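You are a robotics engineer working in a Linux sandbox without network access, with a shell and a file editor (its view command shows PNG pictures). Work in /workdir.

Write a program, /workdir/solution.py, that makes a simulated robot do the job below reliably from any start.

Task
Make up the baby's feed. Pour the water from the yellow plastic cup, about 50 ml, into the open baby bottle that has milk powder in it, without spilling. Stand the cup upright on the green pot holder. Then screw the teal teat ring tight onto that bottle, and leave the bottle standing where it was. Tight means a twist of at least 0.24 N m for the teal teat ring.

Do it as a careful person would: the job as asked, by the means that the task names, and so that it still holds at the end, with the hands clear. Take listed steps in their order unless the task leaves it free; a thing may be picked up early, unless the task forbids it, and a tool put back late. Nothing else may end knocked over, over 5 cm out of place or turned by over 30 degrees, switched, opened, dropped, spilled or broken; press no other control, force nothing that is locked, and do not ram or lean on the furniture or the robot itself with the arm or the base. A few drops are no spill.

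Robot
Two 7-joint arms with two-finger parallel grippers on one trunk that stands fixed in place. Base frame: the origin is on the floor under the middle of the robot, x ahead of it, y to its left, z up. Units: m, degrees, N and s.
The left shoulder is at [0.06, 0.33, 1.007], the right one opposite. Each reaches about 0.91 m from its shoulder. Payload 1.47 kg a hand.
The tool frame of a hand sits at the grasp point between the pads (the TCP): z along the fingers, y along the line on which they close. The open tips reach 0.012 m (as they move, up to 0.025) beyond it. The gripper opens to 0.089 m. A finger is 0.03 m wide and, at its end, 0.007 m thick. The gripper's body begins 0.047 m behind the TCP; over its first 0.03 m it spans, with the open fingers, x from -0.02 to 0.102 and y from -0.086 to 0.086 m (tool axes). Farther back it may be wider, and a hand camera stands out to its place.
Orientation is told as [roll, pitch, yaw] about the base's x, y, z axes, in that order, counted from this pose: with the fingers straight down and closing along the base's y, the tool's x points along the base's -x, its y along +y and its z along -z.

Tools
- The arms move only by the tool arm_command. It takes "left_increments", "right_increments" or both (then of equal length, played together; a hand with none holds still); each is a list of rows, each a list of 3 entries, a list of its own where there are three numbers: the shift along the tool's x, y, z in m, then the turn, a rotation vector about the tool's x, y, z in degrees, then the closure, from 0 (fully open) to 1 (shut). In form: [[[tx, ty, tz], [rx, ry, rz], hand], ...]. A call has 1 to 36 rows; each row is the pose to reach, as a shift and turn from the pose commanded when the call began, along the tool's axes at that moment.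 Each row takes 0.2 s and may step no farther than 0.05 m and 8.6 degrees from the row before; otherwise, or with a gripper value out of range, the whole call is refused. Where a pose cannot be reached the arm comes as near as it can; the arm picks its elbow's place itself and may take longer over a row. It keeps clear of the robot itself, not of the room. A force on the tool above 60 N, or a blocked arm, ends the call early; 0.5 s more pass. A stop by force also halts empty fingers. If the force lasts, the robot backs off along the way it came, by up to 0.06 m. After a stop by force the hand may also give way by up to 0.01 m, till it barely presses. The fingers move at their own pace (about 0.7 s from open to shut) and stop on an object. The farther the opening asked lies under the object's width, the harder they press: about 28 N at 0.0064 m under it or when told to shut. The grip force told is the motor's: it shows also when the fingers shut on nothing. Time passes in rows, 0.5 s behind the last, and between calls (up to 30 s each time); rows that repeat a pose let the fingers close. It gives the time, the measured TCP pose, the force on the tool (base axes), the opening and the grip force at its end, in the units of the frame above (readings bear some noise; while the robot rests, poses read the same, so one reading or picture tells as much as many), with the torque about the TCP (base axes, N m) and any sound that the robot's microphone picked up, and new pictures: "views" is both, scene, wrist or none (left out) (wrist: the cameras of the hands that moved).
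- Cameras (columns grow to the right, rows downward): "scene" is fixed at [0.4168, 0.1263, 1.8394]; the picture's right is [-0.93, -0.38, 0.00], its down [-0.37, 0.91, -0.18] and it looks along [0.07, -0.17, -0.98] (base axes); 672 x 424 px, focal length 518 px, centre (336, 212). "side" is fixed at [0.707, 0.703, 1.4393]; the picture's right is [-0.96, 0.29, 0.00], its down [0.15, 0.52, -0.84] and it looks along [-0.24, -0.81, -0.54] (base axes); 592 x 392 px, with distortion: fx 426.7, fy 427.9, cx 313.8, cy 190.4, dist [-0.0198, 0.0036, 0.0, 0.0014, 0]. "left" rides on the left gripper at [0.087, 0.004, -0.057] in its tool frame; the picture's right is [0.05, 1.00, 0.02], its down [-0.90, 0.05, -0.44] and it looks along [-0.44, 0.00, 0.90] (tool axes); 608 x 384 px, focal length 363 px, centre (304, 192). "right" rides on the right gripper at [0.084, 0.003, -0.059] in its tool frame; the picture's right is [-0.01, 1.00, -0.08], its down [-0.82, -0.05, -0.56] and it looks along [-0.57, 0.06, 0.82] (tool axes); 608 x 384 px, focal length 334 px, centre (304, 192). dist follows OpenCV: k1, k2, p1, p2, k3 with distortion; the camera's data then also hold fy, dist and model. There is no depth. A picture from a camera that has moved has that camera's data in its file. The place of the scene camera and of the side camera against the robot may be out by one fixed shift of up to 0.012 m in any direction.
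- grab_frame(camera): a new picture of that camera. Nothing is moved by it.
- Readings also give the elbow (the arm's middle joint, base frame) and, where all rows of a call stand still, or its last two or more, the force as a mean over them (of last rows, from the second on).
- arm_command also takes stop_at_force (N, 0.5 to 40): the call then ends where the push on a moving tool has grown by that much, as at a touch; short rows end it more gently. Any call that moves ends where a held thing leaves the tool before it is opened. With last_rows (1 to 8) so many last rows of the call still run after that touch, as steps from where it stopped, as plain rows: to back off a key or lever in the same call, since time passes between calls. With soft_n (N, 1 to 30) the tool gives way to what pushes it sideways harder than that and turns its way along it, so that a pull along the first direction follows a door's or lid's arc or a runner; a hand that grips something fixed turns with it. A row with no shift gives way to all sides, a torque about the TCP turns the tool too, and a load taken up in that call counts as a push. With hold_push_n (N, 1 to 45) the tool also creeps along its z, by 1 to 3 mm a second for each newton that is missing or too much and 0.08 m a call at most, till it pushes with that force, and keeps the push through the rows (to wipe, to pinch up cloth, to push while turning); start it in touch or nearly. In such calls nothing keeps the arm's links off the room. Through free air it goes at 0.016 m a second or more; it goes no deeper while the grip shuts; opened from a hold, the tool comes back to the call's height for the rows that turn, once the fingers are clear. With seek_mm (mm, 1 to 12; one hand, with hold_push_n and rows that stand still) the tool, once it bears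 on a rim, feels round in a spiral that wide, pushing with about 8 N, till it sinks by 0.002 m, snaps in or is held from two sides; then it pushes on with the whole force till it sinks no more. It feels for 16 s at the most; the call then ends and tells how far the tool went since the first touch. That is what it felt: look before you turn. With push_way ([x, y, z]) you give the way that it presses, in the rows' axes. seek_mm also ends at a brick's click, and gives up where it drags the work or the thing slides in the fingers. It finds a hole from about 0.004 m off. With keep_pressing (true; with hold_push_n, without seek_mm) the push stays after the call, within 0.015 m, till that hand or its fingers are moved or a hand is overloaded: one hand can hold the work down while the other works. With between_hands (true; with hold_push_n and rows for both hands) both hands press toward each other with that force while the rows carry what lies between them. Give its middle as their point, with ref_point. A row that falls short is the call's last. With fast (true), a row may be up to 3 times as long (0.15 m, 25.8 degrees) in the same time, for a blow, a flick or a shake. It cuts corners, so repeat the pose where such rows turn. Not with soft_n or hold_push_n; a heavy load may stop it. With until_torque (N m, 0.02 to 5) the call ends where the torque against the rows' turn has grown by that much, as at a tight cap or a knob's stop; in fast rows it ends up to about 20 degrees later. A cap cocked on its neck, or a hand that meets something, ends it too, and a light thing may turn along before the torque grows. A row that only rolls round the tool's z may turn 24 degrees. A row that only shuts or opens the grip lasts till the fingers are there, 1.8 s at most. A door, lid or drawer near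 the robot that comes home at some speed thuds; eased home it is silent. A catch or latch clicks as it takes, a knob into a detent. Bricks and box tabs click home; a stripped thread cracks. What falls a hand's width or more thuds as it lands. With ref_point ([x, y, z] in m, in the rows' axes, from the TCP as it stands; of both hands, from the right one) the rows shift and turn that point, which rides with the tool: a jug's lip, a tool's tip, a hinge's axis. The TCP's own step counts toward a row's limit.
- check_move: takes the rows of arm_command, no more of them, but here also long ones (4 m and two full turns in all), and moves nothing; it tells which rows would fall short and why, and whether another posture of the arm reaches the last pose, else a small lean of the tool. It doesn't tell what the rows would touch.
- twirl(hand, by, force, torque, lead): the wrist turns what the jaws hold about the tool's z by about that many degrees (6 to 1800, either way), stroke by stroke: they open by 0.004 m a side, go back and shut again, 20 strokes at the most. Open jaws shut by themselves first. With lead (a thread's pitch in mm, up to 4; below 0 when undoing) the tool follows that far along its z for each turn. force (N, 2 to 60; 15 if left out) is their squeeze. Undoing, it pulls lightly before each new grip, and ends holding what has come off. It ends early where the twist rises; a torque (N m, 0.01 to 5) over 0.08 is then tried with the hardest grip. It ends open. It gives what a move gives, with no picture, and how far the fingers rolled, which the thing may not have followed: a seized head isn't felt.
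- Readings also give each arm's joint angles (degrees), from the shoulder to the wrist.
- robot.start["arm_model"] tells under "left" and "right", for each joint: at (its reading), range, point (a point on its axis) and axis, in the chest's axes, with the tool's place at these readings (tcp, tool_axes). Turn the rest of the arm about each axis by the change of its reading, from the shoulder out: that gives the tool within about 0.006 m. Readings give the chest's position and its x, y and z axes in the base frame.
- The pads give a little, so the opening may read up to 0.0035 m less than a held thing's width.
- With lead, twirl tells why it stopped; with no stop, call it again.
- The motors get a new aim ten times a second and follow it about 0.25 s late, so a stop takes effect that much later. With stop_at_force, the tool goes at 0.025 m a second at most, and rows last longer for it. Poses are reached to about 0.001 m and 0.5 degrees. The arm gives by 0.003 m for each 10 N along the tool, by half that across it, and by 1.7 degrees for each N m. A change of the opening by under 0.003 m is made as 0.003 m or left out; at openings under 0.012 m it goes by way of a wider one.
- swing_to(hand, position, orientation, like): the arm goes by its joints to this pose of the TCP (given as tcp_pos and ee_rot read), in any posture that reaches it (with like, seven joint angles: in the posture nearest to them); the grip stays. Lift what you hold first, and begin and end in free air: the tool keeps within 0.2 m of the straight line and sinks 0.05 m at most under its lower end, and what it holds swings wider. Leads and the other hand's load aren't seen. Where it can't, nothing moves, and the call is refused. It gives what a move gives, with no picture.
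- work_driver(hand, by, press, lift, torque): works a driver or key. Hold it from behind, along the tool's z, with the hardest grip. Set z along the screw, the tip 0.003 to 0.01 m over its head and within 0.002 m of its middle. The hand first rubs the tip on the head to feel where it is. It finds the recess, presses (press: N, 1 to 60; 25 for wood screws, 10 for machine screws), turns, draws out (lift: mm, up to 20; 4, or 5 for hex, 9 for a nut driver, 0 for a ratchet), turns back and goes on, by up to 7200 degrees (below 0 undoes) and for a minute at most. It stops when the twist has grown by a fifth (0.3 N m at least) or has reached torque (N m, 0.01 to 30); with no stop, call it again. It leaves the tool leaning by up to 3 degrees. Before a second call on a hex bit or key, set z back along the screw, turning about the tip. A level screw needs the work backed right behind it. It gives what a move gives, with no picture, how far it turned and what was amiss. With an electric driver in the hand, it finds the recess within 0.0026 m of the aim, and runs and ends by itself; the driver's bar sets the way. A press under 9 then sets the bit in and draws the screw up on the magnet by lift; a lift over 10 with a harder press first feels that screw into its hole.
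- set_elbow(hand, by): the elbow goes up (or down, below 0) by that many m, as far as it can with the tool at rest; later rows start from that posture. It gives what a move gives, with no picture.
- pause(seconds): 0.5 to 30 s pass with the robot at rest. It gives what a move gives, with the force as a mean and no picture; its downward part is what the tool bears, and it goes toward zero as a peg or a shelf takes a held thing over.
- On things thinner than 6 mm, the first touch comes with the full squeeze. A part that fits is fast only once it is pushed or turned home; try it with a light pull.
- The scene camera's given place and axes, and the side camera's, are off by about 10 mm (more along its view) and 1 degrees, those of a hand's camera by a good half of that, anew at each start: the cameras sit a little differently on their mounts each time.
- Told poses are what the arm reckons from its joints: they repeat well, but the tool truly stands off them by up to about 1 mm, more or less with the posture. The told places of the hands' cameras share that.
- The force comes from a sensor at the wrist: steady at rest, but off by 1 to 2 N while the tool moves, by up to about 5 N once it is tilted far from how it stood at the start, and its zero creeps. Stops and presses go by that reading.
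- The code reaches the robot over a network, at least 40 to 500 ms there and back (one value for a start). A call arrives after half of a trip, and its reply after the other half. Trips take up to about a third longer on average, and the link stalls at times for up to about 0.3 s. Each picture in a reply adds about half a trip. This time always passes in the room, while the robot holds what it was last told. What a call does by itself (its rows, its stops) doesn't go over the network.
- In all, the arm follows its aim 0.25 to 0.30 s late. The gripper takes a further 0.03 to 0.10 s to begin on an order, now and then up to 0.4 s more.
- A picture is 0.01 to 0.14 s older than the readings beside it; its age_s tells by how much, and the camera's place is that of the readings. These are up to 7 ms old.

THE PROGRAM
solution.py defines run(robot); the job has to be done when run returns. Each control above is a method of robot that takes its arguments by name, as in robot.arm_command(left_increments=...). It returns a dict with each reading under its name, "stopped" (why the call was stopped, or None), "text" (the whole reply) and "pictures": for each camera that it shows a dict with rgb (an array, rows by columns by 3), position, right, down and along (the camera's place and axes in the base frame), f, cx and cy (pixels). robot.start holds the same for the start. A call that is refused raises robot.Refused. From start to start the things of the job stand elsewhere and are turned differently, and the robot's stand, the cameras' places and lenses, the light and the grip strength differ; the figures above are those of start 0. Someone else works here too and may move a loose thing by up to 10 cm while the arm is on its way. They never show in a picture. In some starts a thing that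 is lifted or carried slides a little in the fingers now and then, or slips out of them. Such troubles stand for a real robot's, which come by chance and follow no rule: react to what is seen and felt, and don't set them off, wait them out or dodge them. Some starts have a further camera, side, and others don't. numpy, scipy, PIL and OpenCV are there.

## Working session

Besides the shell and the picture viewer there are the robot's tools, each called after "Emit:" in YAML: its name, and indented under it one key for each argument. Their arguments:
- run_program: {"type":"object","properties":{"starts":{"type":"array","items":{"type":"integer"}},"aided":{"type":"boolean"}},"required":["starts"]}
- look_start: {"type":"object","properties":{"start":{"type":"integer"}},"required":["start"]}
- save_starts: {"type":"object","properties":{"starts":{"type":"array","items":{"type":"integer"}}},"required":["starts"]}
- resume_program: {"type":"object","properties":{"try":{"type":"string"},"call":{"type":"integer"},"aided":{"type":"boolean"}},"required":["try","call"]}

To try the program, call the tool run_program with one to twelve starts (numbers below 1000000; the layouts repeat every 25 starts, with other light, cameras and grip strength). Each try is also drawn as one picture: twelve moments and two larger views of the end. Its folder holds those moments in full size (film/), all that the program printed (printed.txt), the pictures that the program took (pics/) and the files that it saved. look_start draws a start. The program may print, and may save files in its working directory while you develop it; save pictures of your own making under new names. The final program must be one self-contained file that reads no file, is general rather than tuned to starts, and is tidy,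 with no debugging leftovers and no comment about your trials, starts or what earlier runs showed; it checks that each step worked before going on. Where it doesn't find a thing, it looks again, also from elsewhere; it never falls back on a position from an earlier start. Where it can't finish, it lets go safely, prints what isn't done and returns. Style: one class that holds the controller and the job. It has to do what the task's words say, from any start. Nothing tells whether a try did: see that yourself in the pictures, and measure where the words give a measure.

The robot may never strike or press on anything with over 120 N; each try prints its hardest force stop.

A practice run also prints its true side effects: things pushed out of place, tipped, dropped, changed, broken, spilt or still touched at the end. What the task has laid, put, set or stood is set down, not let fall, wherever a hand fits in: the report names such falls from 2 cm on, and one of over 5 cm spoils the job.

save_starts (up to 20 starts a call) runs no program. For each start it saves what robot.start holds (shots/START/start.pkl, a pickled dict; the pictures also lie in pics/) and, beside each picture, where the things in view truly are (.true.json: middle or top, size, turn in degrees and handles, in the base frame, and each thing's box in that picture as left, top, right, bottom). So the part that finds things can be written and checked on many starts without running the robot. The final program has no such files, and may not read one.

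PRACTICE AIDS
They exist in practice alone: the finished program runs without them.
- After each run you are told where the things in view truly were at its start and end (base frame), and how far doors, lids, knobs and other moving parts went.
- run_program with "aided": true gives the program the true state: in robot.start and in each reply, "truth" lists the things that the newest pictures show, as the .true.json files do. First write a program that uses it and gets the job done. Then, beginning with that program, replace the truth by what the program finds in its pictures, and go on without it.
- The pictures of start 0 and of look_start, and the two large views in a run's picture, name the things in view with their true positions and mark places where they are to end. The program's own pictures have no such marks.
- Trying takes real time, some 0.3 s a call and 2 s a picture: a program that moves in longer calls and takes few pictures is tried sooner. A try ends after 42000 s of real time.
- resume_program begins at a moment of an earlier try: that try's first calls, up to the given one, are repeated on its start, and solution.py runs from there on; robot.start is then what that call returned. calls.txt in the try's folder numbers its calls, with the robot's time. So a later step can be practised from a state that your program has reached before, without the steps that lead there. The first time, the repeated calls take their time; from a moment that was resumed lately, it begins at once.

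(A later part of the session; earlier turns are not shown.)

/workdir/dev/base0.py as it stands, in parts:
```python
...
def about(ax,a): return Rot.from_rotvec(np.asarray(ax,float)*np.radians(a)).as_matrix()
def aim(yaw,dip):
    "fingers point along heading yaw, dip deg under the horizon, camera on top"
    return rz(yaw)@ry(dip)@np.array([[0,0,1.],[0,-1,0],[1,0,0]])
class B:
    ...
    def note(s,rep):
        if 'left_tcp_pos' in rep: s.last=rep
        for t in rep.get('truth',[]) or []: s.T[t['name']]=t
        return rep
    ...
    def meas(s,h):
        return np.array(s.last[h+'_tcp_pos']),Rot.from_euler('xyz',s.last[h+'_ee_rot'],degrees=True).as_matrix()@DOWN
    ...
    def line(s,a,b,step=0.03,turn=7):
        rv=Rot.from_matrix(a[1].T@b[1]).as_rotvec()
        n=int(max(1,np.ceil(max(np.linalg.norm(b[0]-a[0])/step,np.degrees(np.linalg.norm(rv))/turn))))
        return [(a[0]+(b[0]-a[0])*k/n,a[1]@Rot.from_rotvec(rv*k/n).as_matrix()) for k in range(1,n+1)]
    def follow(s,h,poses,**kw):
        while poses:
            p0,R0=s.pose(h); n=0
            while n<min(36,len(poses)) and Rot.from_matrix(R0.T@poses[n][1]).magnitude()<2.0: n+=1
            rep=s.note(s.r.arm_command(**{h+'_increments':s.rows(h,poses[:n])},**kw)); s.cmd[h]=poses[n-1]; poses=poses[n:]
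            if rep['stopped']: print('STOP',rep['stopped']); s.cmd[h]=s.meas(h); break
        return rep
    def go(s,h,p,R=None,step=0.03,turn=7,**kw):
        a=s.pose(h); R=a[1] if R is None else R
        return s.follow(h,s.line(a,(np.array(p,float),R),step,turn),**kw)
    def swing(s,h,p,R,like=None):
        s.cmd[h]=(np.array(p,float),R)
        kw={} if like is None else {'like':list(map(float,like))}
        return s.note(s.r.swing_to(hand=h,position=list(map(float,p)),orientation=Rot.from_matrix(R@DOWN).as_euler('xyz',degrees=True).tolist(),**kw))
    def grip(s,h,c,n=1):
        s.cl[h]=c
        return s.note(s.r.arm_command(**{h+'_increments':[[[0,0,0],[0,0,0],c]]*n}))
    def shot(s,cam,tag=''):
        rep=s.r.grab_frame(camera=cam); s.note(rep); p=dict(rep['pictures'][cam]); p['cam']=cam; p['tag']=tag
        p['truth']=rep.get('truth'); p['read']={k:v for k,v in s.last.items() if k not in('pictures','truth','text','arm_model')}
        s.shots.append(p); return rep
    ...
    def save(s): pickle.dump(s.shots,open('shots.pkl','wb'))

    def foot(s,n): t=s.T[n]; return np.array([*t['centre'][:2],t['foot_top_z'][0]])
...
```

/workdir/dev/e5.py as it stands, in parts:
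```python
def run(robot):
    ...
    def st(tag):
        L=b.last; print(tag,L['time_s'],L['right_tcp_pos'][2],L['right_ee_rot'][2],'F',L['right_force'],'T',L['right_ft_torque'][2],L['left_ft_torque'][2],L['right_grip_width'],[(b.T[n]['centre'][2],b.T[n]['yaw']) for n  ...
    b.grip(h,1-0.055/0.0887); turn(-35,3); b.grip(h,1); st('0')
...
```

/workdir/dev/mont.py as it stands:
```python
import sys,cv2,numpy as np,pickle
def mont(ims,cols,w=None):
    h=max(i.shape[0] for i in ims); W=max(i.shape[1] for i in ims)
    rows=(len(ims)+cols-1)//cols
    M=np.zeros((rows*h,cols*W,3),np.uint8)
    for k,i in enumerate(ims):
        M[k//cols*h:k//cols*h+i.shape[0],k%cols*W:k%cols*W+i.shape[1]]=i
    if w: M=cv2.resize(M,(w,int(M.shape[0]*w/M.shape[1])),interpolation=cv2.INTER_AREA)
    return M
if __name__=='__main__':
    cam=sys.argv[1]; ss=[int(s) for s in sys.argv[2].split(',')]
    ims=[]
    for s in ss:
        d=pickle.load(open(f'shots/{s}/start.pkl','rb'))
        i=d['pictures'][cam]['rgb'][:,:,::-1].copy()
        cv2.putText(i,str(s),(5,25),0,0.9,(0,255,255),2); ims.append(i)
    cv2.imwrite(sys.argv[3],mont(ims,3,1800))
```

Emit:
run_program:
  starts: [0,1,2,4,6,10,13,17,18,20]
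  aided: true

```text
start 0: the program ran to its end; ended at 41 s after 29 calls; force stops 0; side effects: none; picture: runs/012_start0/film.png
truly, at the start (base frame, m): plastic cup middle [0.481, -0.121, 0.904], turned 179.0 degrees; baby bottle middle [0.619, -0.03, 0.9], turned 118.0 degrees; pot holder middle [0.645, 0.214, 0.86], turned 109.0 degrees; teal teat ring middle [0.537, -0.205, 0.881], turned -100.0 degrees
truly, at the end (base frame, m): plastic cup middle [0.481, -0.121, 0.904], turned 179.0 degrees; baby bottle middle [0.619, -0.03, 0.9], turned 118.0 degrees; pot holder middle [0.645, 0.214, 0.86], turned 109.0 degrees
truly, parts that move: kettle lid turns from 0 (shut) to 80 (open) degrees: -0 at the start, -0 to -0 on the way, -0 at the end; kettle switch turns from 0 (shut) to 12 (open) degrees: 0 at the start, 0 to 0 on the way, 0 at the end

start 1: the program ran to its end; ended at 51 s after 29 calls; force stops 0; side effects: none; picture: runs/012_start1/film.png
truly, at the start (base frame, m): plastic cup middle [0.415, 0.072, 0.896], turned -10.0 degrees; baby bottle middle [0.609, -0.259, 0.892], turned -86.0 degrees; pot holder middle [0.67, 0.179, 0.852], turned -155.0 degrees; kettle switch middle [0.581, -0.389, 1.035], turned to 0.0 degrees (shut 0.0, open 12.0); jar lid middle [0.607, -0.084, 0.853], turned -142.0 degrees; teal teat ring middle [0.545, -0.203, 0.873], turned -115.0 degrees
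truly, at the end (base frame, m): plastic cup middle [0.415, 0.072, 0.896], turned -10.0 degrees; baby bottle middle [0.609, -0.259, 0.892], turned -86.0 degrees; pot holder middle [0.67, 0.179, 0.852], turned -155.0 degrees; kettle switch middle [0.581, -0.389, 1.035], turned to 0.0 degrees (shut 0.0, open 12.0)
truly, parts that move: kettle switch turns from 0 (shut) to 12 (open) degrees: 0 at the start, 0 to 0 on the way, 0 at the end; kettle lid turns from 0 (shut) to 80 (open) degrees: -0 at the start, -0 to -0 on the way, -0 at the end

start 2: the program ran to its end; ended at 43 s after 29 calls; force stops 0; side effects: none; picture: runs/012_start2/film.png
truly, at the start (base frame, m): plastic cup middle [0.573, -0.164, 0.903], turned 67.0 degrees; baby bottle middle [0.707, -0.244, 0.899], turned -10.0 degrees; pot holder middle [0.515, 0.212, 0.859], turned 83.0 degrees; kettle switch middle [0.612, -0.509, 1.041], turned to 0.0 degrees (shut 0.0, open 12.0)
truly, at the end (base frame, m): plastic cup middle [0.573, -0.164, 0.903], turned 67.0 degrees; baby bottle middle [0.707, -0.244, 0.899], turned -10.0 degrees; pot holder middle [0.515, 0.212, 0.859], turned 83.0 degrees; kettle switch middle [0.612, -0.509, 1.041], turned to 0.0 degrees (shut 0.0, open 12.0)
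truly, parts that move: kettle switch turns from 0 (shut) to 12 (open) degrees: 0 at the start, 0 to 0 on the way, 0 at the end; kettle lid turns from 0 (shut) to 80 (open) degrees: -0 at the start, -0 to -0 on the way, -0 at the end

start 4: the program ran to its end; ended at 52 s after 29 calls; force stops 0; side effects: none; picture: runs/012_start4/film.png
truly, at the start (base frame, m): plastic cup middle [0.432, -0.246, 0.895], turned 38.0 degrees; baby bottle middle [0.786, -0.171, 0.891], turned -71.0 degrees; pot holder middle [0.821, 0.161, 0.85], turned 98.0 degrees; milk powder jar middle [0.68, 0.039, 0.892], turned -97.0 degrees; measuring scoop middle [0.7, 0.033, 0.886], turned 172.0 degrees; jar lid middle [0.606, -0.11, 0.852], turned -104.0 degrees
truly, at the end (base frame, m): plastic cup middle [0.432, -0.246, 0.895], turned 38.0 degrees; baby bottle middle [0.786, -0.171, 0.891], turned -71.0 degrees; pot holder middle [0.821, 0.161, 0.85], turned 98.0 degrees
truly, parts that move: ceiling light switch turns from -7 (shut) to 7 (open) degrees: 7 at the start, 7 to 7 on the way, 7 at the end; sink light switch turns from -7 (shut) to 7 (open) degrees: -7 at the start, -7 to -7 on the way, -7 at the end; right socket switch turns from -7 (shut) to 7 (open) degrees: -7 at the start, -7 to -7 on the way, -7 at the end; left socket switch turns from -7 (shut) to 7 (open) degrees: -7 at the start, -7 to -7 on the way, -7 at the end; kettle lid turns from 0 (shut) to 80 (open) degrees: -0 at the start, -0 to -0 on the way, -0 at the end; kettle switch turns from 0 (shut) to 12 (open) degrees: 0 at the start, 0 to 0 on the way, 0 at the end

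start 6: the program ran to its end; ended at 41 s after 29 calls; force stops 0; side effects: none; picture: runs/012_start6/film.png
truly, at the start (base frame, m): plastic cup middle [0.458, 0.343, 0.903], turned -131.0 degrees; baby bottle middle [0.715, 0.515, 0.899], turned 93.0 degrees; pot holder middle [0.275, 0.536, 0.858], turned 18.0 degrees
truly, at the end (base frame, m): plastic cup middle [0.458, 0.343, 0.903], turned -131.0 degrees; baby bottle middle [0.715, 0.515, 0.899], turned 93.0 degrees; pot holder middle [0.275, 0.536, 0.858], turned 18.0 degrees
truly, parts that move: left socket switch turns from -7 (shut) to 7 (open) degrees: -7 at the start, -7 to -7 on the way, -7 at the end; right socket switch turns from -7 (shut) to 7 (open) degrees: -7 at the start, -7 to -7 on the way, -7 at the end; sink light switch turns from -7 (shut) to 7 (open) degrees: -7 at the start, -7 to -7 on the way, -7 at the end; ceiling light switch turns from -7 (shut) to 7 (open) degrees: 7 at the start, 7 to 7 on the way, 7 at the end; kettle lid turns from 0 (shut) to 80 (open) degrees: -0 at the start, -0 to -0 on the way, -0 at the end; kettle switch turns from 0 (shut) to 12 (open) degrees: 0 at the start, 0 to 0 on the way, 0 at the end

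start 10: the program ran to its end; ended at 50 s after 29 calls; force stops 0; side effects: none; picture: runs/012_start10/film.png
truly, at the start (base frame, m): plastic cup middle [0.612, -0.03, 0.901], turned 100.0 degrees; baby bottle middle [0.885, -0.032, 0.897], turned 25.0 degrees; pot holder middle [0.804, 0.276, 0.857], turned -54.0 degrees; teal teat ring middle [0.619, -0.198, 0.878], turned -142.0 degrees
truly, at the end (base frame, m): plastic cup middle [0.612, -0.03, 0.901], turned 100.0 degrees; baby bottle middle [0.885, -0.032, 0.897], turned 25.0 degrees; pot holder middle [0.804, 0.276, 0.857], turned -54.0 degrees
truly, parts that move: kettle switch turns from 0 (shut) to 12 (open) degrees: 0 at the start, 0 to 0 on the way, 0 at the end; kettle lid turns from 0 (shut) to 80 (open) degrees: -0 at the start, -0 to -0 on the way, -0 at the end

start 13: the program ran to its end; ended at 46 s after 29 calls; force stops 0; side effects: none; picture: runs/012_start13/film.png
truly, at the start (base frame, m): plastic cup middle [0.446, -0.17, 0.904], turned -58.0 degrees; baby bottle middle [0.491, -0.05, 0.9], turned -7.0 degrees; pot holder middle [0.428, 0.235, 0.86], turned -105.0 degrees; jar lid middle [0.604, -0.099, 0.861], turned -114.0 degrees
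truly, at the end (base frame, m): plastic cup middle [0.446, -0.17, 0.904], turned -58.0 degrees; baby bottle middle [0.491, -0.05, 0.9], turned -7.0 degrees; pot holder middle [0.428, 0.235, 0.86], turned -105.0 degrees
truly, parts that move: right socket switch turns from -7 (shut) to 7 (open) degrees: -7 at the start, -7 to -7 on the way, -7 at the end; left socket switch turns from -7 (shut) to 7 (open) degrees: -7 at the start, -7 to -7 on the way, -7 at the end; kettle switch turns from 0 (shut) to 12 (open) degrees: 0 at the start, 0 to 0 on the way, 0 at the end; kettle lid turns from 0 (shut) to 80 (open) degrees: -0 at the start, -0 to -0 on the way, -0 at the end

start 17: the program ran to its end; ended at 50 s after 29 calls; force stops 0; side effects: none; picture: runs/012_start17/film.png
truly, at the start (base frame, m): plastic cup middle [0.51, 0.127, 0.896], turned -128.0 degrees; baby bottle middle [0.914, -0.152, 0.892], turned -130.0 degrees; pot holder middle [0.727, 0.338, 0.851], turned 96.0 degrees; teal teat ring middle [0.651, -0.166, 0.873], turned -130.0 degrees
truly, at the end (base frame, m): plastic cup middle [0.51, 0.127, 0.896], turned -128.0 degrees; baby bottle middle [0.914, -0.152, 0.892], turned -130.0 degrees; pot holder middle [0.727, 0.338, 0.851], turned 96.0 degrees
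truly, parts that move: ceiling light switch turns from -7 (shut) to 7 (open) degrees: 7 at the start, 7 to 7 on the way, 7 at the end; sink light switch turns from -7 (shut) to 7 (open) degrees: -7 at the start, -7 to -7 on the way, -7 at the end; left socket switch turns from -7 (shut) to 7 (open) degrees: -7 at the start, -7 to -7 on the way, -7 at the end; kettle switch turns from 0 (shut) to 12 (open) degrees: 0 at the start, 0 to 0 on the way, 0 at the end; kettle lid turns from 0 (shut) to 80 (open) degrees: -0 at the start, -0 to -0 on the way, -0 at the end

start 18: the program ran to its end; ended at 43 s after 29 calls; force stops 0; side effects: none; picture: runs/012_start18/film.png
truly, at the start (base frame, m): plastic cup middle [0.487, -0.32, 0.892], turned 70.0 degrees; baby bottle middle [0.711, -0.562, 0.888], turned 79.0 degrees; pot holder middle [0.608, -0.127, 0.847], turned -109.0 degrees; kettle switch middle [0.277, -0.695, 1.03], turned to 0.0 degrees (shut 0.0, open 12.0); kettle lid middle [0.384, -0.689, 1.026], turned to -0.0 degrees (shut 0.0, open 80.0); teal teat ring middle [0.321, -0.524, 0.869], turned -141.0 degrees
truly, at the end (base frame, m): plastic cup middle [0.487, -0.32, 0.892], turned 70.0 degrees; baby bottle middle [0.711, -0.562, 0.888], turned 79.0 degrees; pot holder middle [0.608, -0.127, 0.847], turned -109.0 degrees; kettle switch middle [0.277, -0.695, 1.03], turned to 0.0 degrees (shut 0.0, open 12.0); kettle lid middle [0.384, -0.689, 1.026], turned to -0.0 degrees (shut 0.0, open 80.0); electric kettle middle [0.356, -0.69, 0.938], turned -177.0 degrees; teal teat ring middle [0.321, -0.524, 0.869], turned -141.0 degrees
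truly, parts that move: kettle switch turns from 0 (shut) to 12 (open) degrees: 0 at the start, 0 to 0 on the way, 0 at the end; kettle lid turns from 0 (shut) to 80 (open) degrees: -0 at the start, -0 to -0 on the way, -0 at the end; right socket switch turns from -7 (shut) to 7 (open) degrees: -7 at the start, -7 to -7 on the way, -7 at the end; left socket switch turns from -7 (shut) to 7 (open) degrees: -7 at the start, -7 to -7 on the way, -7 at the end; sink light switch turns from -7 (shut) to 7 (open) degrees: -7 at the start, -7 to -7 on the way, -7 at the end; ceiling light switch turns from -7 (shut) to 7 (open) degrees: 7 at the start, 7 to 7 on the way, 7 at the end

start 20: the program ran to its end; ended at 51 s after 29 calls; force stops 0; side effects: none; picture: runs/012_start20/film.png
truly, at the start (base frame, m): plastic cup middle [0.725, -0.2, 0.901], turned -9.0 degrees; baby bottle middle [0.51, -0.175, 0.897], turned 101.0 degrees; pot holder middle [0.504, 0.141, 0.857], turned 28.0 degrees
truly, at the end (base frame, m): plastic cup middle [0.725, -0.2, 0.901], turned -9.0 degrees; baby bottle middle [0.51, -0.175, 0.897], turned 101.0 degrees; pot holder middle [0.504, 0.141, 0.857], turned 28.0 degrees
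truly, parts that move: kettle lid turns from 0 (shut) to 80 (open) degrees: -0 at the start, -0 to -0 on the way, -0 at the end; kettle switch turns from 0 (shut) to 12 (open) degrees: 0 at the start, 0 to 0 on the way, 0 at the end
```

```bash
cd /workdir; cat runs/012_*/printed.txt; cat > dev/vis0.py <<'E'
import numpy as np, cv2, pickle, time, glob, itertools
from scipy.spatial.transform import Rotation as Rot
from scipy.optimize import least_squares
DOWN=np.diag([-1.,1,-1])
CAMS=['left','right','scene']
class V:
    def __init__(s,run):
        s.S=[p for p in pickle.load(open(run+'/shots.pkl','rb')) if p['cam']!='side']
        try: s.T,s.start=pickle.load(open(run+'/truth.pkl','rb'))
        except Exception: pass
        s.mount={c:np.zeros(6) for c in CAMS}; s.top=0.85
        for p in s.S: s.prep(p)
    def prep(s,p):
        rgb=p['rgb'].astype(np.float32); ok=np.ones(rgb.shape[:2],np.uint8)
        if p['cam']!='scene':
            h=p['cam']; t=np.array(p['read'][h+'_tcp_pos']); R=Rot.from_euler('xyz',p['read'][h+'_ee_rot'],degrees=True).as_matrix()@DOWN; w=p['read'][h+'_grip_width']/2
            for sg in(1,-1):
                c=np.array(list(itertools.product((-.02,.023),(sg*(w-.007),sg*(w+.022)),(-.03,.027))))
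                cv2.fillConvexPoly(ok,cv2.convexHull(s.proj(p,c@R.T+t).astype(np.int32)),0)
        p['ok']=ok>0
        sm=cv2.GaussianBlur(rgb,(0,0),1.0)+4; L=np.log(sm); ch=L-L.mean(2,keepdims=True); c=ch[p['ok']][::7]; m=np.zeros(3)
        for r in(0.25,0.15,0.1): m=np.median(c[np.linalg.norm(c-m,axis=1)<r],0)
        p['wb']=rgb/np.exp(m).astype(np.float32); p['hsv']=cv2.cvtColor((sm/np.exp(m)).astype(np.float32),cv2.COLOR_RGB2HSV); p['grey']=rgb.mean(2)
        g=np.log(p['grey']+15); t=cv2.GaussianBlur(g,(0,0),0.8)-cv2.GaussianBlur(g,(0,0),4)
        p['log']=g
    def pose(s,p,m=None):
        m=s.mount[p['cam']] if m is None else m
        C=np.stack([p['right'],p['down'],p['along']],1)
        return p['position']+C@m[:3],C@Rot.from_rotvec(m[3:]).as_matrix()
    def proj(s,p,X):
        o,C=s.pose(p); d=(np.asarray(X)-o)@C
        return d[...,:2]/np.maximum(d[...,2:],1e-3)*p['f']+[p['cx']+OFF,p['cy']+OFF]
    def hit(s,p,uv,z,m=None):
        o,C=s.pose(p,m); d=(np.asarray(uv)-[p['cx']+OFF,p['cy']+OFF])/p['f']@C[:,:2].T+C[:,2]
        return o+d*((z-o[2])/d[...,2:])
    def sample(s,p,img,X):
        uv=s.proj(p,X).astype(np.float32); return cv2.remap(img,uv[...,0],uv[...,1],cv2.INTER_LINEAR,borderValue=0)
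    def grid(s,res,z):
        x,y=np.meshgrid(np.arange(0.1,1.2,res),np.arange(-0.9,0.9,res),indexing='ij'); return np.stack([x,y,np.full_like(x,z)],-1)
    def ortho(s,p,G,res,plain=True):
        m=p['ok']&(p['hsv'][...,1]<0.22) if plain else p['ok']
        ok=(s.sample(p,cv2.erode(m.astype(np.float32),np.ones((7,7))),G)>0.99).astype(np.float32); g=s.sample(p,p['log'],G)*ok
        bl=lambda sg: cv2.GaussianBlur(g,(0,0),sg/res)/(cv2.GaussianBlur(ok,(0,0),sg/res)+1e-6)
        return np.tanh((bl(0.0012)-bl(0.006))/0.05)*ok,ok
    def calibrate(s):
        for res,reach,scale in((0.003,14,0.004),(0.0015,5,0.0005)):
            G=s.grid(res,s.top); O=[s.ortho(p,G,res) for p in s.S]; w=12 if res>0.002 else 16
            full=[cv2.blur(o[1],(2*w+1,)*2)>0.97 for o in O]; M=[]; e=w+reach; st=int(0.045/res)
            for i,j in itertools.combinations(range(len(O)),2):
                A=[];Bq=[]
                for r,c in np.argwhere((full[i]&full[j])[e:-e:st,e:-e:st])*st+e:
                    sc=cv2.matchTemplate(O[j][0][r-e:r+e+1,c-e:c+e+1],O[i][0][r-w:r+w+1,c-w:c+w+1],cv2.TM_CCOEFF_NORMED)
                    a,b=np.unravel_index(sc.argmax(),sc.shape)
                    if sc[a,b]<0.55 or min(a,b)==0 or max(a,b)==2*reach: continue
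                    n=sc[a-1:a+2,b-1:b+2]; g=np.array([n[2,1]-n[0,1],n[1,2]-n[1,0]])/2; x=(n[2,2]+n[0,0]-n[0,2]-n[2,0])/4
                    Hs=-np.array([[n[2,1]+n[0,1]-2*n[1,1],x],[x,n[1,2]+n[1,0]-2*n[1,1]]]); ev=np.linalg.eigvalsh(Hs)
                    if ev[0]<0.3*ev[1]: continue
                    d=(np.array([a,b])-reach+np.linalg.solve(Hs,g))*res; A.append(G[r,c]); Bq.append(G[r,c]+[*d,0])
                if A: M.append((s.S[i],s.proj(s.S[i],A),s.S[j],s.proj(s.S[j],Bq)))
            def f(x):
                m=dict(zip(CAMS,x[1:].reshape(3,6)))
                return np.concatenate([(s.hit(a,u,x[0],m[a['cam']])-s.hit(b,v,x[0],m[b['cam']]))[:,:2].ravel() for a,u,b,v in M]+[x[1:]*scale/0.02])
            x=np.r_[s.top,*[s.mount[c] for c in CAMS]]
            r=least_squares(f,x,loss='cauchy',f_scale=scale,max_nfev=25); x=r.x
            s.top=x[0]; s.mount=dict(zip(CAMS,x[1:].reshape(3,6)))
            s.info=(len(r.fun)//2,round(np.median(np.abs(r.fun))*1000,2),[sum(len(u) for a,u,b,v in M if c in(a['cam'],b['cam'])) for c in CAMS])
OFF=-0.5
if __name__=='__main__':
    np.set_printoptions(precision=1,suppress=True,linewidth=200)
    for run in sorted(glob.glob('runs/012_*')):
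        t=time.time(); v=V(run); v.calibrate()
        print(run[9:],round(time.time()-t,1),v.info,'top err',round((v.top-v.T['baby bottle']['foot_top_z'][0])*1000,1),*[v.mount[c]*1000 for c in CAMS[:2]])
        pickle.dump((v.top,v.mount),open(run+'/cal.pkl','wb'))
E
python3 dev/vis0.py
```

```text
start0 3.1 (2941, np.float64(0.24), [2134, 1880, 813]) top err -0.0 [-0.2  0.2 -1.4 14.5  6.3  3.5] [-3.6 -5.3  4.2 -3.4  8.4 -0.9]
start1 3.1 (3591, np.float64(0.19), [2644, 2271, 990]) top err 0.9 [ 7.7  6.8 -6.7  8.3 -4.8 14.2] [  0.8  -5.6 -15.2  -5.8   0.2  -0.3]
start10 3.2 (3149, np.float64(0.25), [1822, 2339, 925]) top err -0.6 [  2.3   0.2 -13.1  -2.9  -2.1  -3.9] [-2.2  4.7  3.6 -0.2 -7.5 -3.5]
start13 3.2 (3337, np.float64(0.23), [2507, 2521, 329]) top err 0.7 [-1.  -3.5  2.3 -4.5  4.6  0.4] [ 3.2 -3.1 10.1  4.7 -4.5  7.4]
start17 3.1 (3538, np.float64(0.23), [2495, 2203, 1143]) top err 1.0 [ 0.7 -2.8  0.7  3.1 -4.4  0. ] [ 1.  -4.5  6.5  0.  -6.1 -1.5]
start18 3.1 (3024, np.float64(0.29), [1965, 2305, 569]) top err 1.4 [-7.9  0.7 -0.2  3.1 -2.4 -6.1] [-0.4 -3.3 -6.7 -6.3 -1.2  2.8]
start2 2.7 (1828, np.float64(0.26), [1253, 1290, 285]) top err -0.0 [-4.1  2.6  5.4 -4.2  6.5  5.7] [ 3.4 -4.9 -3.1  0.1 -0.9  6.4]
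start20 3.0 (2698, np.float64(0.24), [1922, 1978, 528]) top err 0.3 [-0.  -0.3  7.7  2.3 -1.5  4.9] [ 0.7  2.6  2.9 -1.5  4.5 -0.2]
start4 3.1 (3082, np.float64(0.19), [1889, 2311, 956]) top err 0.2 [ -5.3  -3.1  -1.8  -0.4 -10.7  -1.7] [-4.2 -3.4  5.5  3.7 12.4 -2.6]
start6 2.3 (1377, np.float64(0.24), [776, 692, 538]) top err -0.6 [ 1.4 -9.8  3.3 -6.2  4.9  4.9] [-0.1  0.3 10.6 -5.  -2.2 -1.6]
```

```bash
cd /workdir && cat > dev/vis1.py <<'E'
import sys; sys.path.insert(0,'dev')
from vis0 import *
from mont import mont
def load(run):
    v=V(run); v.top,v.mount=pickle.load(open(run+'/cal.pkl','rb')); return v
def relief(s):
    res=0.0025; G=s.grid(res,s.top); O=[s.ortho(p,G,res) for p in s.S]
    T=np.array([o[0] for o in O]); OK=np.array([o[1] for o in O]); bl=lambda a,sg=0.008: cv2.GaussianBlur(a,(0,0),sg/res)
    T=np.array([t/np.sqrt(bl(t*t,0.004)+1e-3) for t in T]); W=OK.copy()
    for it in range(2):
        tot=(T*W).sum(0); N=[]
        for t,w,ok in zip(T,W,OK):
            c=(tot-t*w)*ok; N.append(bl(t*c)/np.sqrt(bl(t*t)*bl(c*c)+1e-3)*ok)
        N=np.array(N); W=(np.clip(N,0.1,1)**2*OK).astype(np.float32)
    seen=[]
    for n in N:
        m=(n>0.5).astype(np.uint8); k,lab,st,_=cv2.connectedComponentsWithStats(m); seen.append(((st[:,4]>0.04**2/res**2)[lab]&(m>0)).astype(np.float32))
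    g=G[::2,::2]; H=np.full(g.shape[:2],0.26,np.float32)
    low=[]
    for p in s.S:
        h,sa,va=np.moveaxis(p['hsv'],2,0)
        low.append(((h>90)&(h<150)&(sa>0.3)&p['ok']).astype(np.float32))
    for z in np.arange(0.25,-0.001,-0.01):
        votes=0
        for p,m,lo in zip(s.S,seen,low):
            o,_=s.pose(p); k=(o[2]-s.top)/(o[2]-s.top-z); q=((o[:2]+(g[...,:2]-o[:2])*k-G[0,0,:2])/res).astype(np.float32)
            votes=votes+cv2.remap(m,q[...,1],q[...,0],cv2.INTER_NEAREST)
        H[votes>=1]=z
    return H,N,G
if __name__=='__main__':
    ims=[]
    for run in sorted(glob.glob('runs/012_*')):
        v=load(run); t=time.time(); H,N,G=relief(v); print(run,time.time()-t)
        im=cv2.applyColorMap((H/0.26*255).astype(np.uint8),cv2.COLORMAP_TURBO)
        for n,t in v.T.items():
            if 'size' in t and t['size'][2]>0.013: cv2.circle(im,(int((t['centre'][1]+0.9)/.005),int((t['centre'][0]-0.1)/.005)),int(min(t['size'][:2])/2/.005),(255,255,255))
        cv2.putText(im,run[9:],(5,20),0,0.6,(255,255,255),1); ims.append(im)
        if run.endswith('t1'): ex=[cv2.applyColorMap((np.clip(N[i][::2,::2],0,1)*255).astype(np.uint8),cv2.COLORMAP_TURBO) for i in(0,4,8,9,10)]
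    cv2.imwrite('dev/m1.png',mont(ims+ex,5))
E
python3 dev/vis1.py
```

```text
runs/012_start0 1.1060004234313965
runs/012_start1 0.9539105892181396
runs/012_start10 0.9856114387512207
runs/012_start13 0.9542779922485352
runs/012_start17 0.9845733642578125
runs/012_start18 0.9534265995025635
runs/012_start2 1.063277244567871
runs/012_start20 1.002561092376709
runs/012_start4 1.0599007606506348
runs/012_start6 1.0106475353240967
```

View /workdir/dev/m1.png

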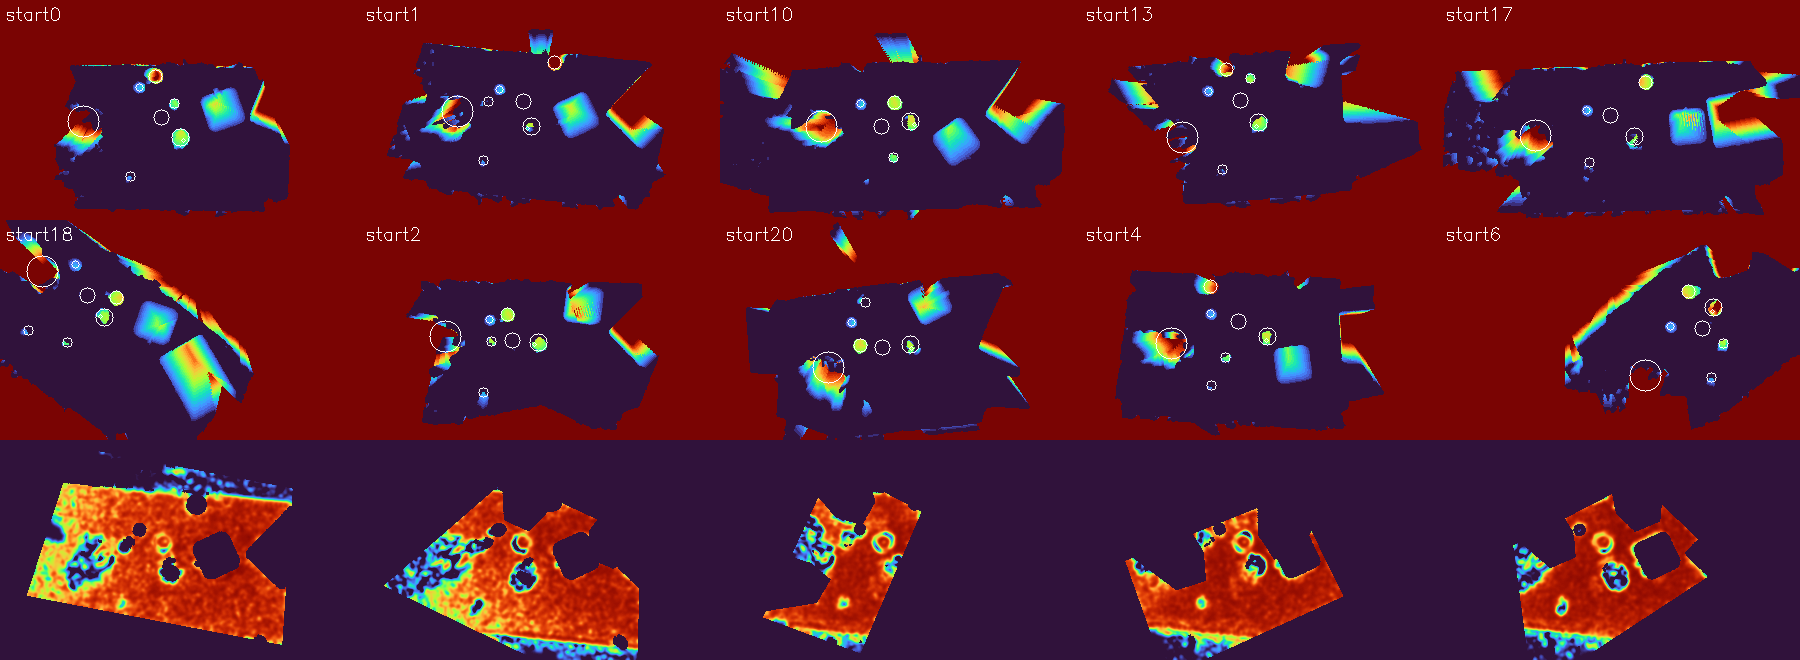

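```bash
cd /workdir && cat > dev/vis1.py <<'E'
import sys; sys.path.insert(0,'dev')
from vis0 import *
from mont import mont
from scipy import ndimage as ndi
def load(run):
    v=V(run); v.top,v.mount=pickle.load(open(run+'/cal.pkl','rb')); return v
def disc(r): return cv2.getStructuringElement(cv2.MORPH_ELLIPSE,(2*r+1,)*2)
def seen_at(s,z,res):
    G=s.grid(res,s.top+z); O=[s.ortho(p,G,res,z==0) for p in s.S]
    OK=np.array([o[1] for o in O]); bl=lambda a,sg=0.007: cv2.GaussianBlur(a,(0,0),sg/res)
    if z==0:
        B=[]
        for p,ok in zip(s.S,OK):
            g=s.sample(p,p['log'],G); B.append((g>np.median(p['log'])+0.5)*ok)
        OK=OK*(cv2.dilate(cv2.morphologyEx((np.sum(B,0)>0.7*OK.sum(0)).astype(np.uint8),cv2.MORPH_OPEN,disc(4)),disc(3))==0)
    T=np.array([o[0]/np.sqrt(bl(o[0]**2,0.004)+1e-3) for o in O])*OK; W=OK.copy()
    for it in range(2):
        tot=(T*W).sum(0); N=[]
        for t,w,ok in zip(T,W,OK):
            c=(tot-t*w)*ok; N.append(bl(t*c)/np.sqrt(bl(t*t)*bl(c*c)+1e-4)*ok)
        N=np.array(N); W=(np.clip(N,0.1,1)**2*OK).astype(np.float32)
    seen=[]
    for n in N:
        m=cv2.morphologyEx((n>0.6).astype(np.uint8),cv2.MORPH_OPEN,disc(3)); k,lab,st,_=cv2.connectedComponentsWithStats(m)
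        seen.append(((st[:,4]>(0.08 if z==0 else 0.06)**2/res**2)[lab]&(m>0)).astype(np.uint8))
    return seen,G
def relief(s):
    res=0.0025; zs=np.arange(0.005,0.22,0.01); free=None
    for lev in(0,0.012):
        seen,G=seen_at(s,lev,res); g=G[::2,::2]
        if lev==0: bare=np.any(seen,0)[::2,::2]; free=np.zeros((len(zs),*g.shape[:2]),np.uint8)
        for i,z in enumerate(zs):
            if z<lev: continue
            for p,m in zip(s.S,seen):
                o,_=s.pose(p); k=(o[2]-s.top-lev)/(o[2]-s.top-z); q=((o[:2]+(g[...,:2]-o[:2])*k-G[0,0,:2])/res).astype(np.float32)
                free[i]+=cv2.remap(m,q[...,1],q[...,0],cv2.INTER_NEAREST)
    lab,k=ndi.label(bare); bare=lab==1+np.argmax(np.bincount(lab.ravel())[1:])
    xy=g[bare][:,:2]; best=[]
    for a in np.radians(np.arange(-70,70,0.5)):
        n=np.array([np.cos(a),np.sin(a)]); d=xy@n; e=np.percentile(d,0.3); best.append(((d<e+0.02).sum(),a,e))
    _,a,e=max(best); depth=g[...,:2]@[np.cos(a),np.sin(a)]-e
    occ=(depth>0.015).astype(np.uint8); H=np.zeros(g.shape[:2])
    for i,z in enumerate(zs):
        occ=cv2.morphologyEx(occ&(free[i]==0)&(depth>-0.01),cv2.MORPH_OPEN,disc(1)); H[occ>0]=z+0.01; occ=cv2.dilate(occ,disc(1))
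    return H,depth
if __name__=='__main__':
    ims=[]
    for run in sorted(glob.glob('runs/012_*')):
        v=load(run); t=time.time(); H,depth=relief(v)
        im=cv2.applyColorMap((H/0.23*255).astype(np.uint8),cv2.COLORMAP_TURBO); im[(depth<0)&(H==0)]=60
        for n,t in v.T.items():
            px=lambda c:(int((c[1]+0.9)/.005),int((c[0]-0.1)/.005))
            if 'size' in t and t['size'][2]>0.013: cv2.circle(im,px(t['centre']),int(min(t['size'][:2])/2/.005),(255,255,255))
            if n=='electric kettle': cv2.circle(im,px(t['handles'][0]),3,(255,255,255))
        cv2.putText(im,run[9:],(5,20),0,0.6,(255,255,255),1); ims.append(cv2.resize(im,None,fx=1.3,fy=1.3))
    cv2.imwrite('dev/m1.png',mont(ims,4))
E
time python3 dev/vis1.py
```

```text
real	0m21.729s
user	0m21.721s
sys	0m0.782s
```

View /workdir/dev/m1.png

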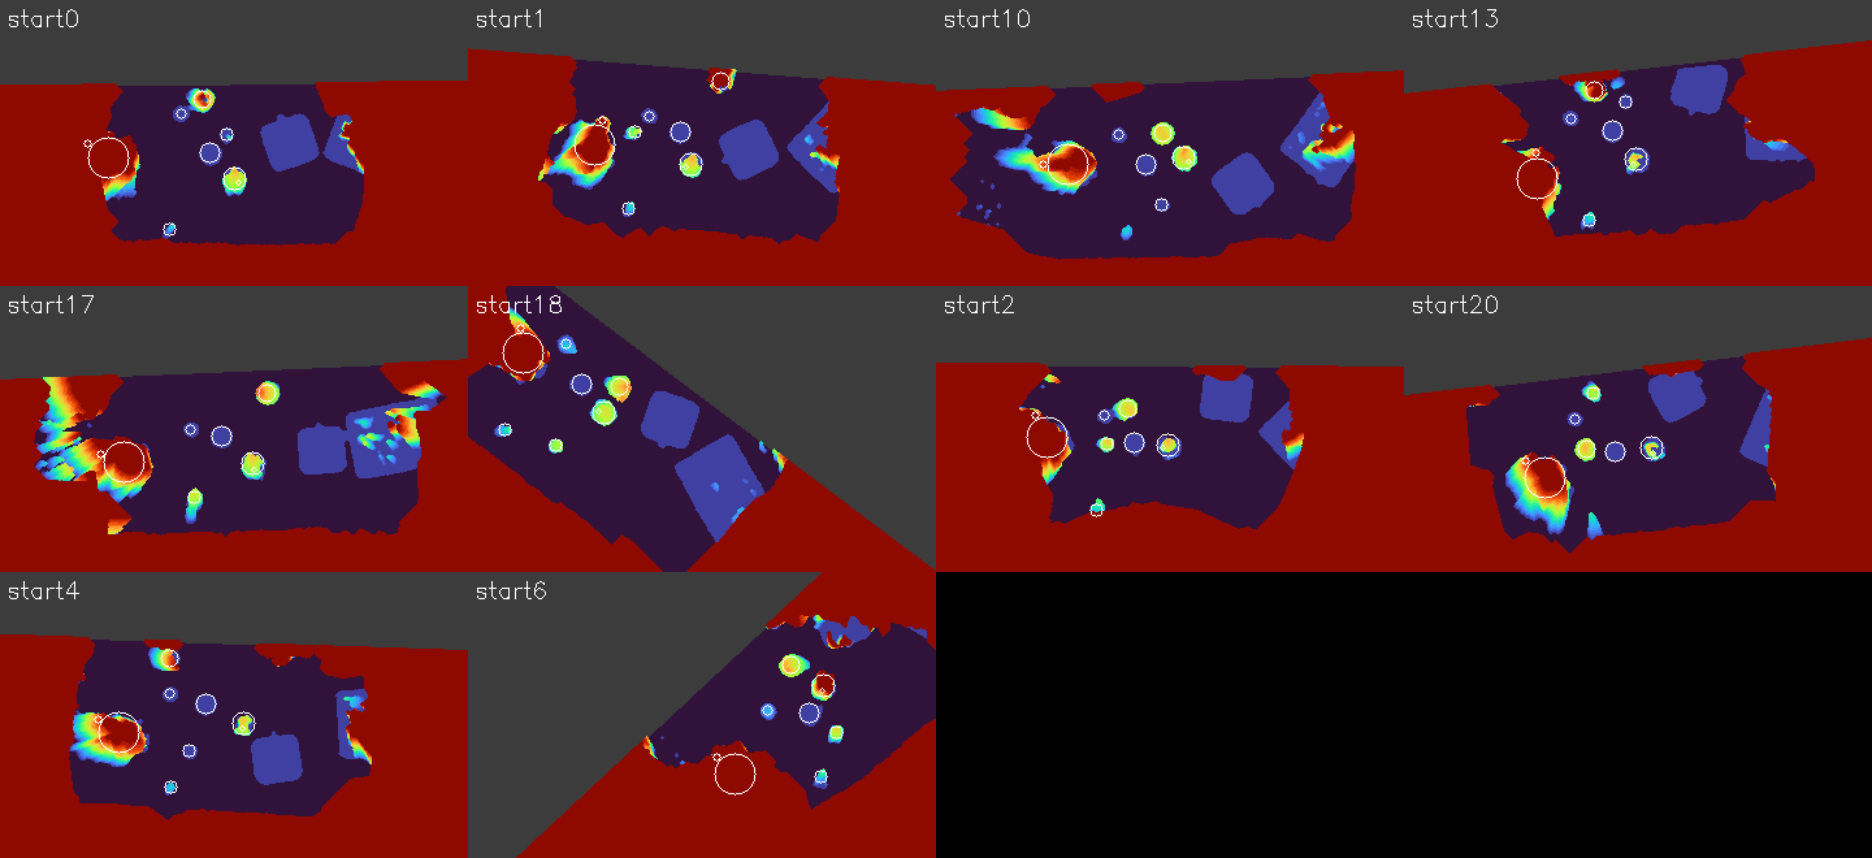

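```bash
cd /workdir && cat > dev/t3.py <<'E'
import sys; sys.path.insert(0,'dev')
from vis1 import *
v=V('runs/008_start0'); v.top,v.mount=pickle.load(open('runs/012_start0/cal.pkl','rb'))
def plane(p,c,w,z0,z1,k,u=None,tick=0.01):
    o,_=v.pose(p); d=np.array(c)-o; d[2]=0; d/=np.linalg.norm(d); u=np.cross(d,[0,0,1]) if u is None else np.array(u)
    a,z=np.meshgrid(np.arange(-w,w,1/k),np.arange(z1,z0,-1/k)); X=np.array(c)+a[...,None]*u+z[...,None]*[0,0,1]
    im=v.sample(p,p['rgb'][:,:,::-1].copy(),X); im=(255*(im/255)**0.7).astype(np.uint8); ov=im.copy()
    for t in np.arange(np.ceil(z0/tick)*tick,z1,tick): y=int((z1-t)*k); cv2.line(ov,(0,y),(9999,y),(0,0,255)); cv2.putText(im,'%d'%round(t*1000),(0,y),0,.45,(0,255,0)); cv2.putText(ov,'%d'%round(t*1000),(0,y),0,.45,(0,255,0))
    for t in np.arange(-10,11)*tick: x=int((t+w)*k); cv2.line(ov,(x,0),(x,9999),(0,0,255) if abs(t)>1e-6 else (0,255,0))
    return cv2.addWeighted(im,.6,ov,.4,0)
S=v.S
ims=[plane(S[5],[0.619,-0.03,0.854],0.035,-0.01,0.11,5000),plane(S[14],[0.62,-0.031,0.955],0.03,-0.06,0.06,5000)]
for i in(0,1): ims.append(plane(S[i],S[i]['read']['left_tcp_pos'],0.12 if i==0 else 0.1,-0.03,0.27,2000,[1,0,0],0.02))
ims.append(plane(S[2],S[2]['read']['left_tcp_pos'],0.08,-0.03,0.27,2000,[1,0,0],0.02))
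cv2.imwrite('dev/m1.png',np.hstack([i[:599] for i in ims]))
E
python3 dev/t3.py
```

```text
(no output)
```

View /workdir/dev/m1.png

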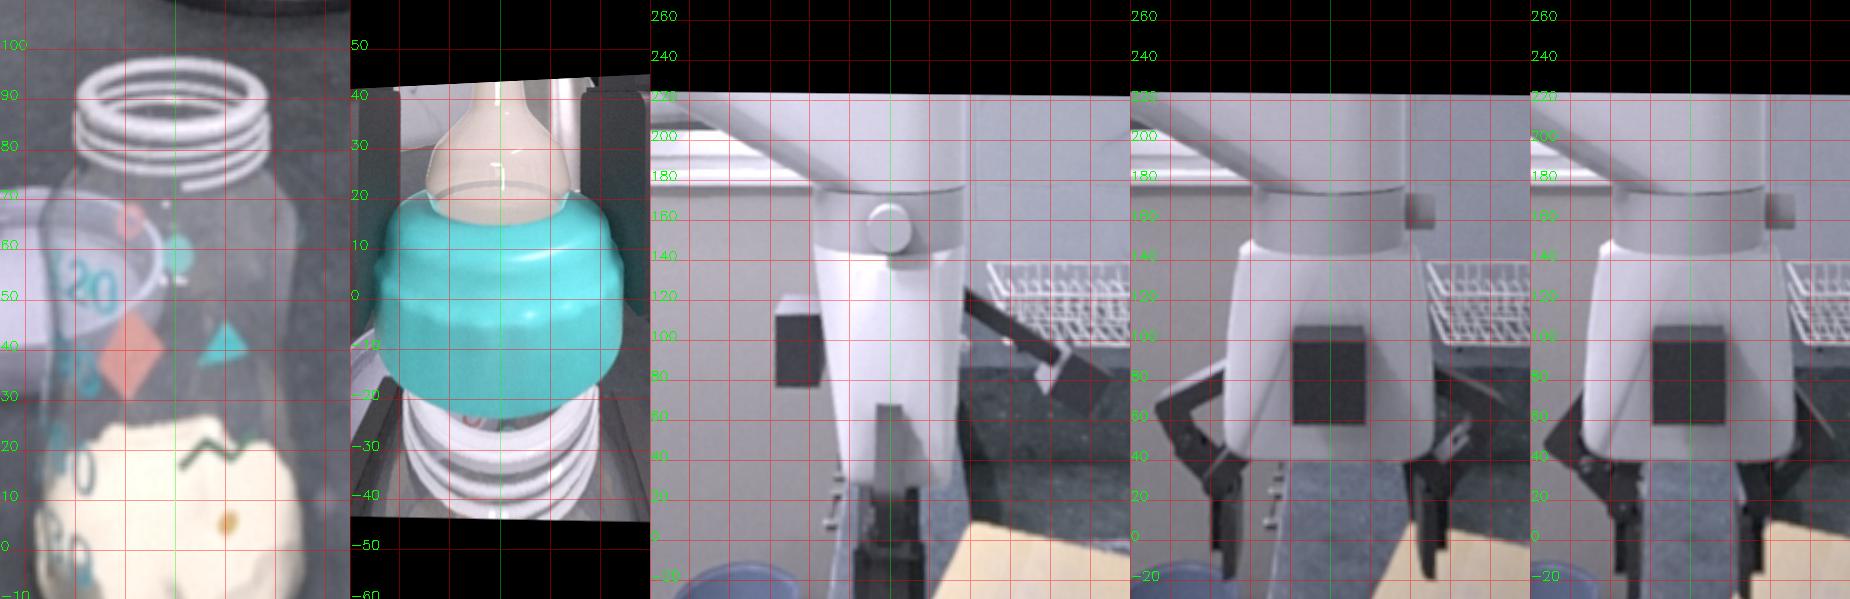

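```bash
cd /workdir && cat > dev/e7.py <<'E'
PAR=[(0,6,5,2),(0,10,5,2),(0,2,5,2),(0,6,5,5),(0,10,5,5),(0,6,5,12),(3,6,5,3),(0,6,12,3),(0,13,5,3),(0,6,5,1),(0,-2,5,3),(5,8,4,3)]
def run(robot):
    b=B(robot); import os,re
    key=int(abs(robot.start['left_tcp_pos'][2])*1e4+abs(robot.start['right_tcp_pos'][2])*1e4)
    lat,back,up,rate=PAR[KEYS.index(key)]
    bo,cu=[b.foot(n) for n in('baby bottle','plastic cup')]
    h='left'; R=aim(-47,25); fw=aim(-47,0)[:,2]
    g=cu+Z*0.06-fw*0.007
    b.swing('right',[0.27,-0.58,1.27],aim(-50,75),[-50,-30,0,97,0,97,0])
    b.swing(h,g-R[:,2]*0.06+Z*0.12,R,[47,0,0,110,0,30,0])
    b.go(h,g-R[:,2]*0.06); b.shot('scene')
    if np.linalg.norm(b.foot('plastic cup')-cu)>0.003: print('moved',b.foot('plastic cup')-cu); return
    b.go(h,g,step=0.015); b.grip(h,1-0.060/0.0887)
    b.go(h,g+Z*0.12); b.shot(h); p,Rm=b.meas(h); c=np.array(b.T['plastic cup']['centre']); inh=Rm.T@(c-p)
    R=aim(-40,25); d=np.cross(Z,aim(-40,0)[:,2]); lip=R@inh+d*0.0365+Z*0.05; bo=b.foot('baby bottle')
    def at(t):
        Q=about(np.cross(Z,d),t); L=bo+Z*(0.092+np.interp(t,[0,55,68],[0.12,0.016,up/1e3]))-d*np.interp(t,[0,55],[0.02,back/1e3])+np.cross(Z,d)*lat/1e3
        return L-Q@lip,Q@R
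    b.go(h,*at(0)); b.follow(h,[at(t) for t in np.linspace(3,60,20)]); b.shot(h)
    p,Rm=b.meas(h); slid=Rm.T@(np.array(b.T['plastic cup']['centre'])-p)-inh
    b.follow(h,[at(t) for t in np.arange(60,76,rate*0.2)]); b.shot(h)
    b.follow(h,[at(t) for t in np.arange(76,92,rate*0.2)]+[at(t) for t in np.arange(92,106,1)]); b.shot(h)
    b.follow(h,[at(t) for t in np.linspace(100,0,18)])
    b.go(h,bo+Z*0.2-fw*0.07); b.shot(h,(lat,back,up,rate))
    print((lat,back,up,rate),(inh*1000).round(1),(slid*1000).round(1))
    b.save()
E
```

```text
(no output)
```

Emit:
save_starts:
  starts: [50,75,100,125,150,175,200,225,250,275]

```text
shots/50: start.pkl, pics/000_scene.true.json, pics/000_right.true.json, pics/000_left.true.json, pics/000_side.true.json
shots/75: start.pkl, pics/000_scene.true.json, pics/000_right.true.json, pics/000_left.true.json, pics/000_side.true.json
shots/100: start.pkl, pics/000_scene.true.json, pics/000_right.true.json, pics/000_left.true.json, pics/000_side.true.json
shots/125: start.pkl, pics/000_scene.true.json, pics/000_right.true.json, pics/000_left.true.json, pics/000_side.true.json
shots/150: start.pkl, pics/000_scene.true.json, pics/000_right.true.json, pics/000_left.true.json, pics/000_side.true.json
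shots/175: start.pkl, pics/000_scene.true.json, pics/000_right.true.json, pics/000_left.true.json, pics/000_side.true.json
shots/200: start.pkl, pics/000_scene.true.json, pics/000_right.true.json, pics/000_left.true.json, pics/000_side.true.json
shots/225: start.pkl, pics/000_scene.true.json, pics/000_right.true.json, pics/000_left.true.json, pics/000_side.true.json
shots/250: start.pkl, pics/000_scene.true.json, pics/000_right.true.json, pics/000_left.true.json, pics/000_side.true.json
shots/275: start.pkl, pics/000_scene.true.json, pics/000_right.true.json, pics/000_left.true.json, pics/000_side.true.json
```

```bash
cd /workdir && python3 - <<'E' > dev/keys.py
import pickle,sys,glob,numpy as np
K=[]
for s in range(0,300,25):
    d=pickle.load(open(f'shots/{s}/start.pkl','rb')); K.append(int(abs(d['left_tcp_pos'][2])*1e4+abs(d['right_tcp_pos'][2])*1e4))
print('KEYS=',K)
M=[]
for f in glob.glob('shots/*/start.pkl'):
    d=pickle.load(open(f,'rb'))
    for h in('left','right'):
        p=d['pictures'][h]; M.append([*((p['position']-d[h+'_tcp_pos'])*[-1,1,-1]),*(p['along']*[-1,1,-1]),p['f'],*p['rgb'].shape[:2],'dist' in p,'dist' in d['pictures']['scene'],d['pictures']['scene']['f'],len(d['pictures'])])
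np.set_printoptions(precision=3,suppress=True,linewidth=200); print(np.min(M,0),np.max(M,0),len(set(K)),sep='\n',file=sys.stderr)
E
cat dev/kin0.py dev/base0.py dev/keys.py dev/e7.py > solution.py
```

```text
[  0.082  -0.006  -0.063  -0.591  -0.068   0.806 308.2   384.    608.      0.      0.    383.1     4.   ]
[  0.096   0.006  -0.056  -0.442   0.065   0.897 390.6   384.    608.      0.      0.    582.5     4.   ]
12
```

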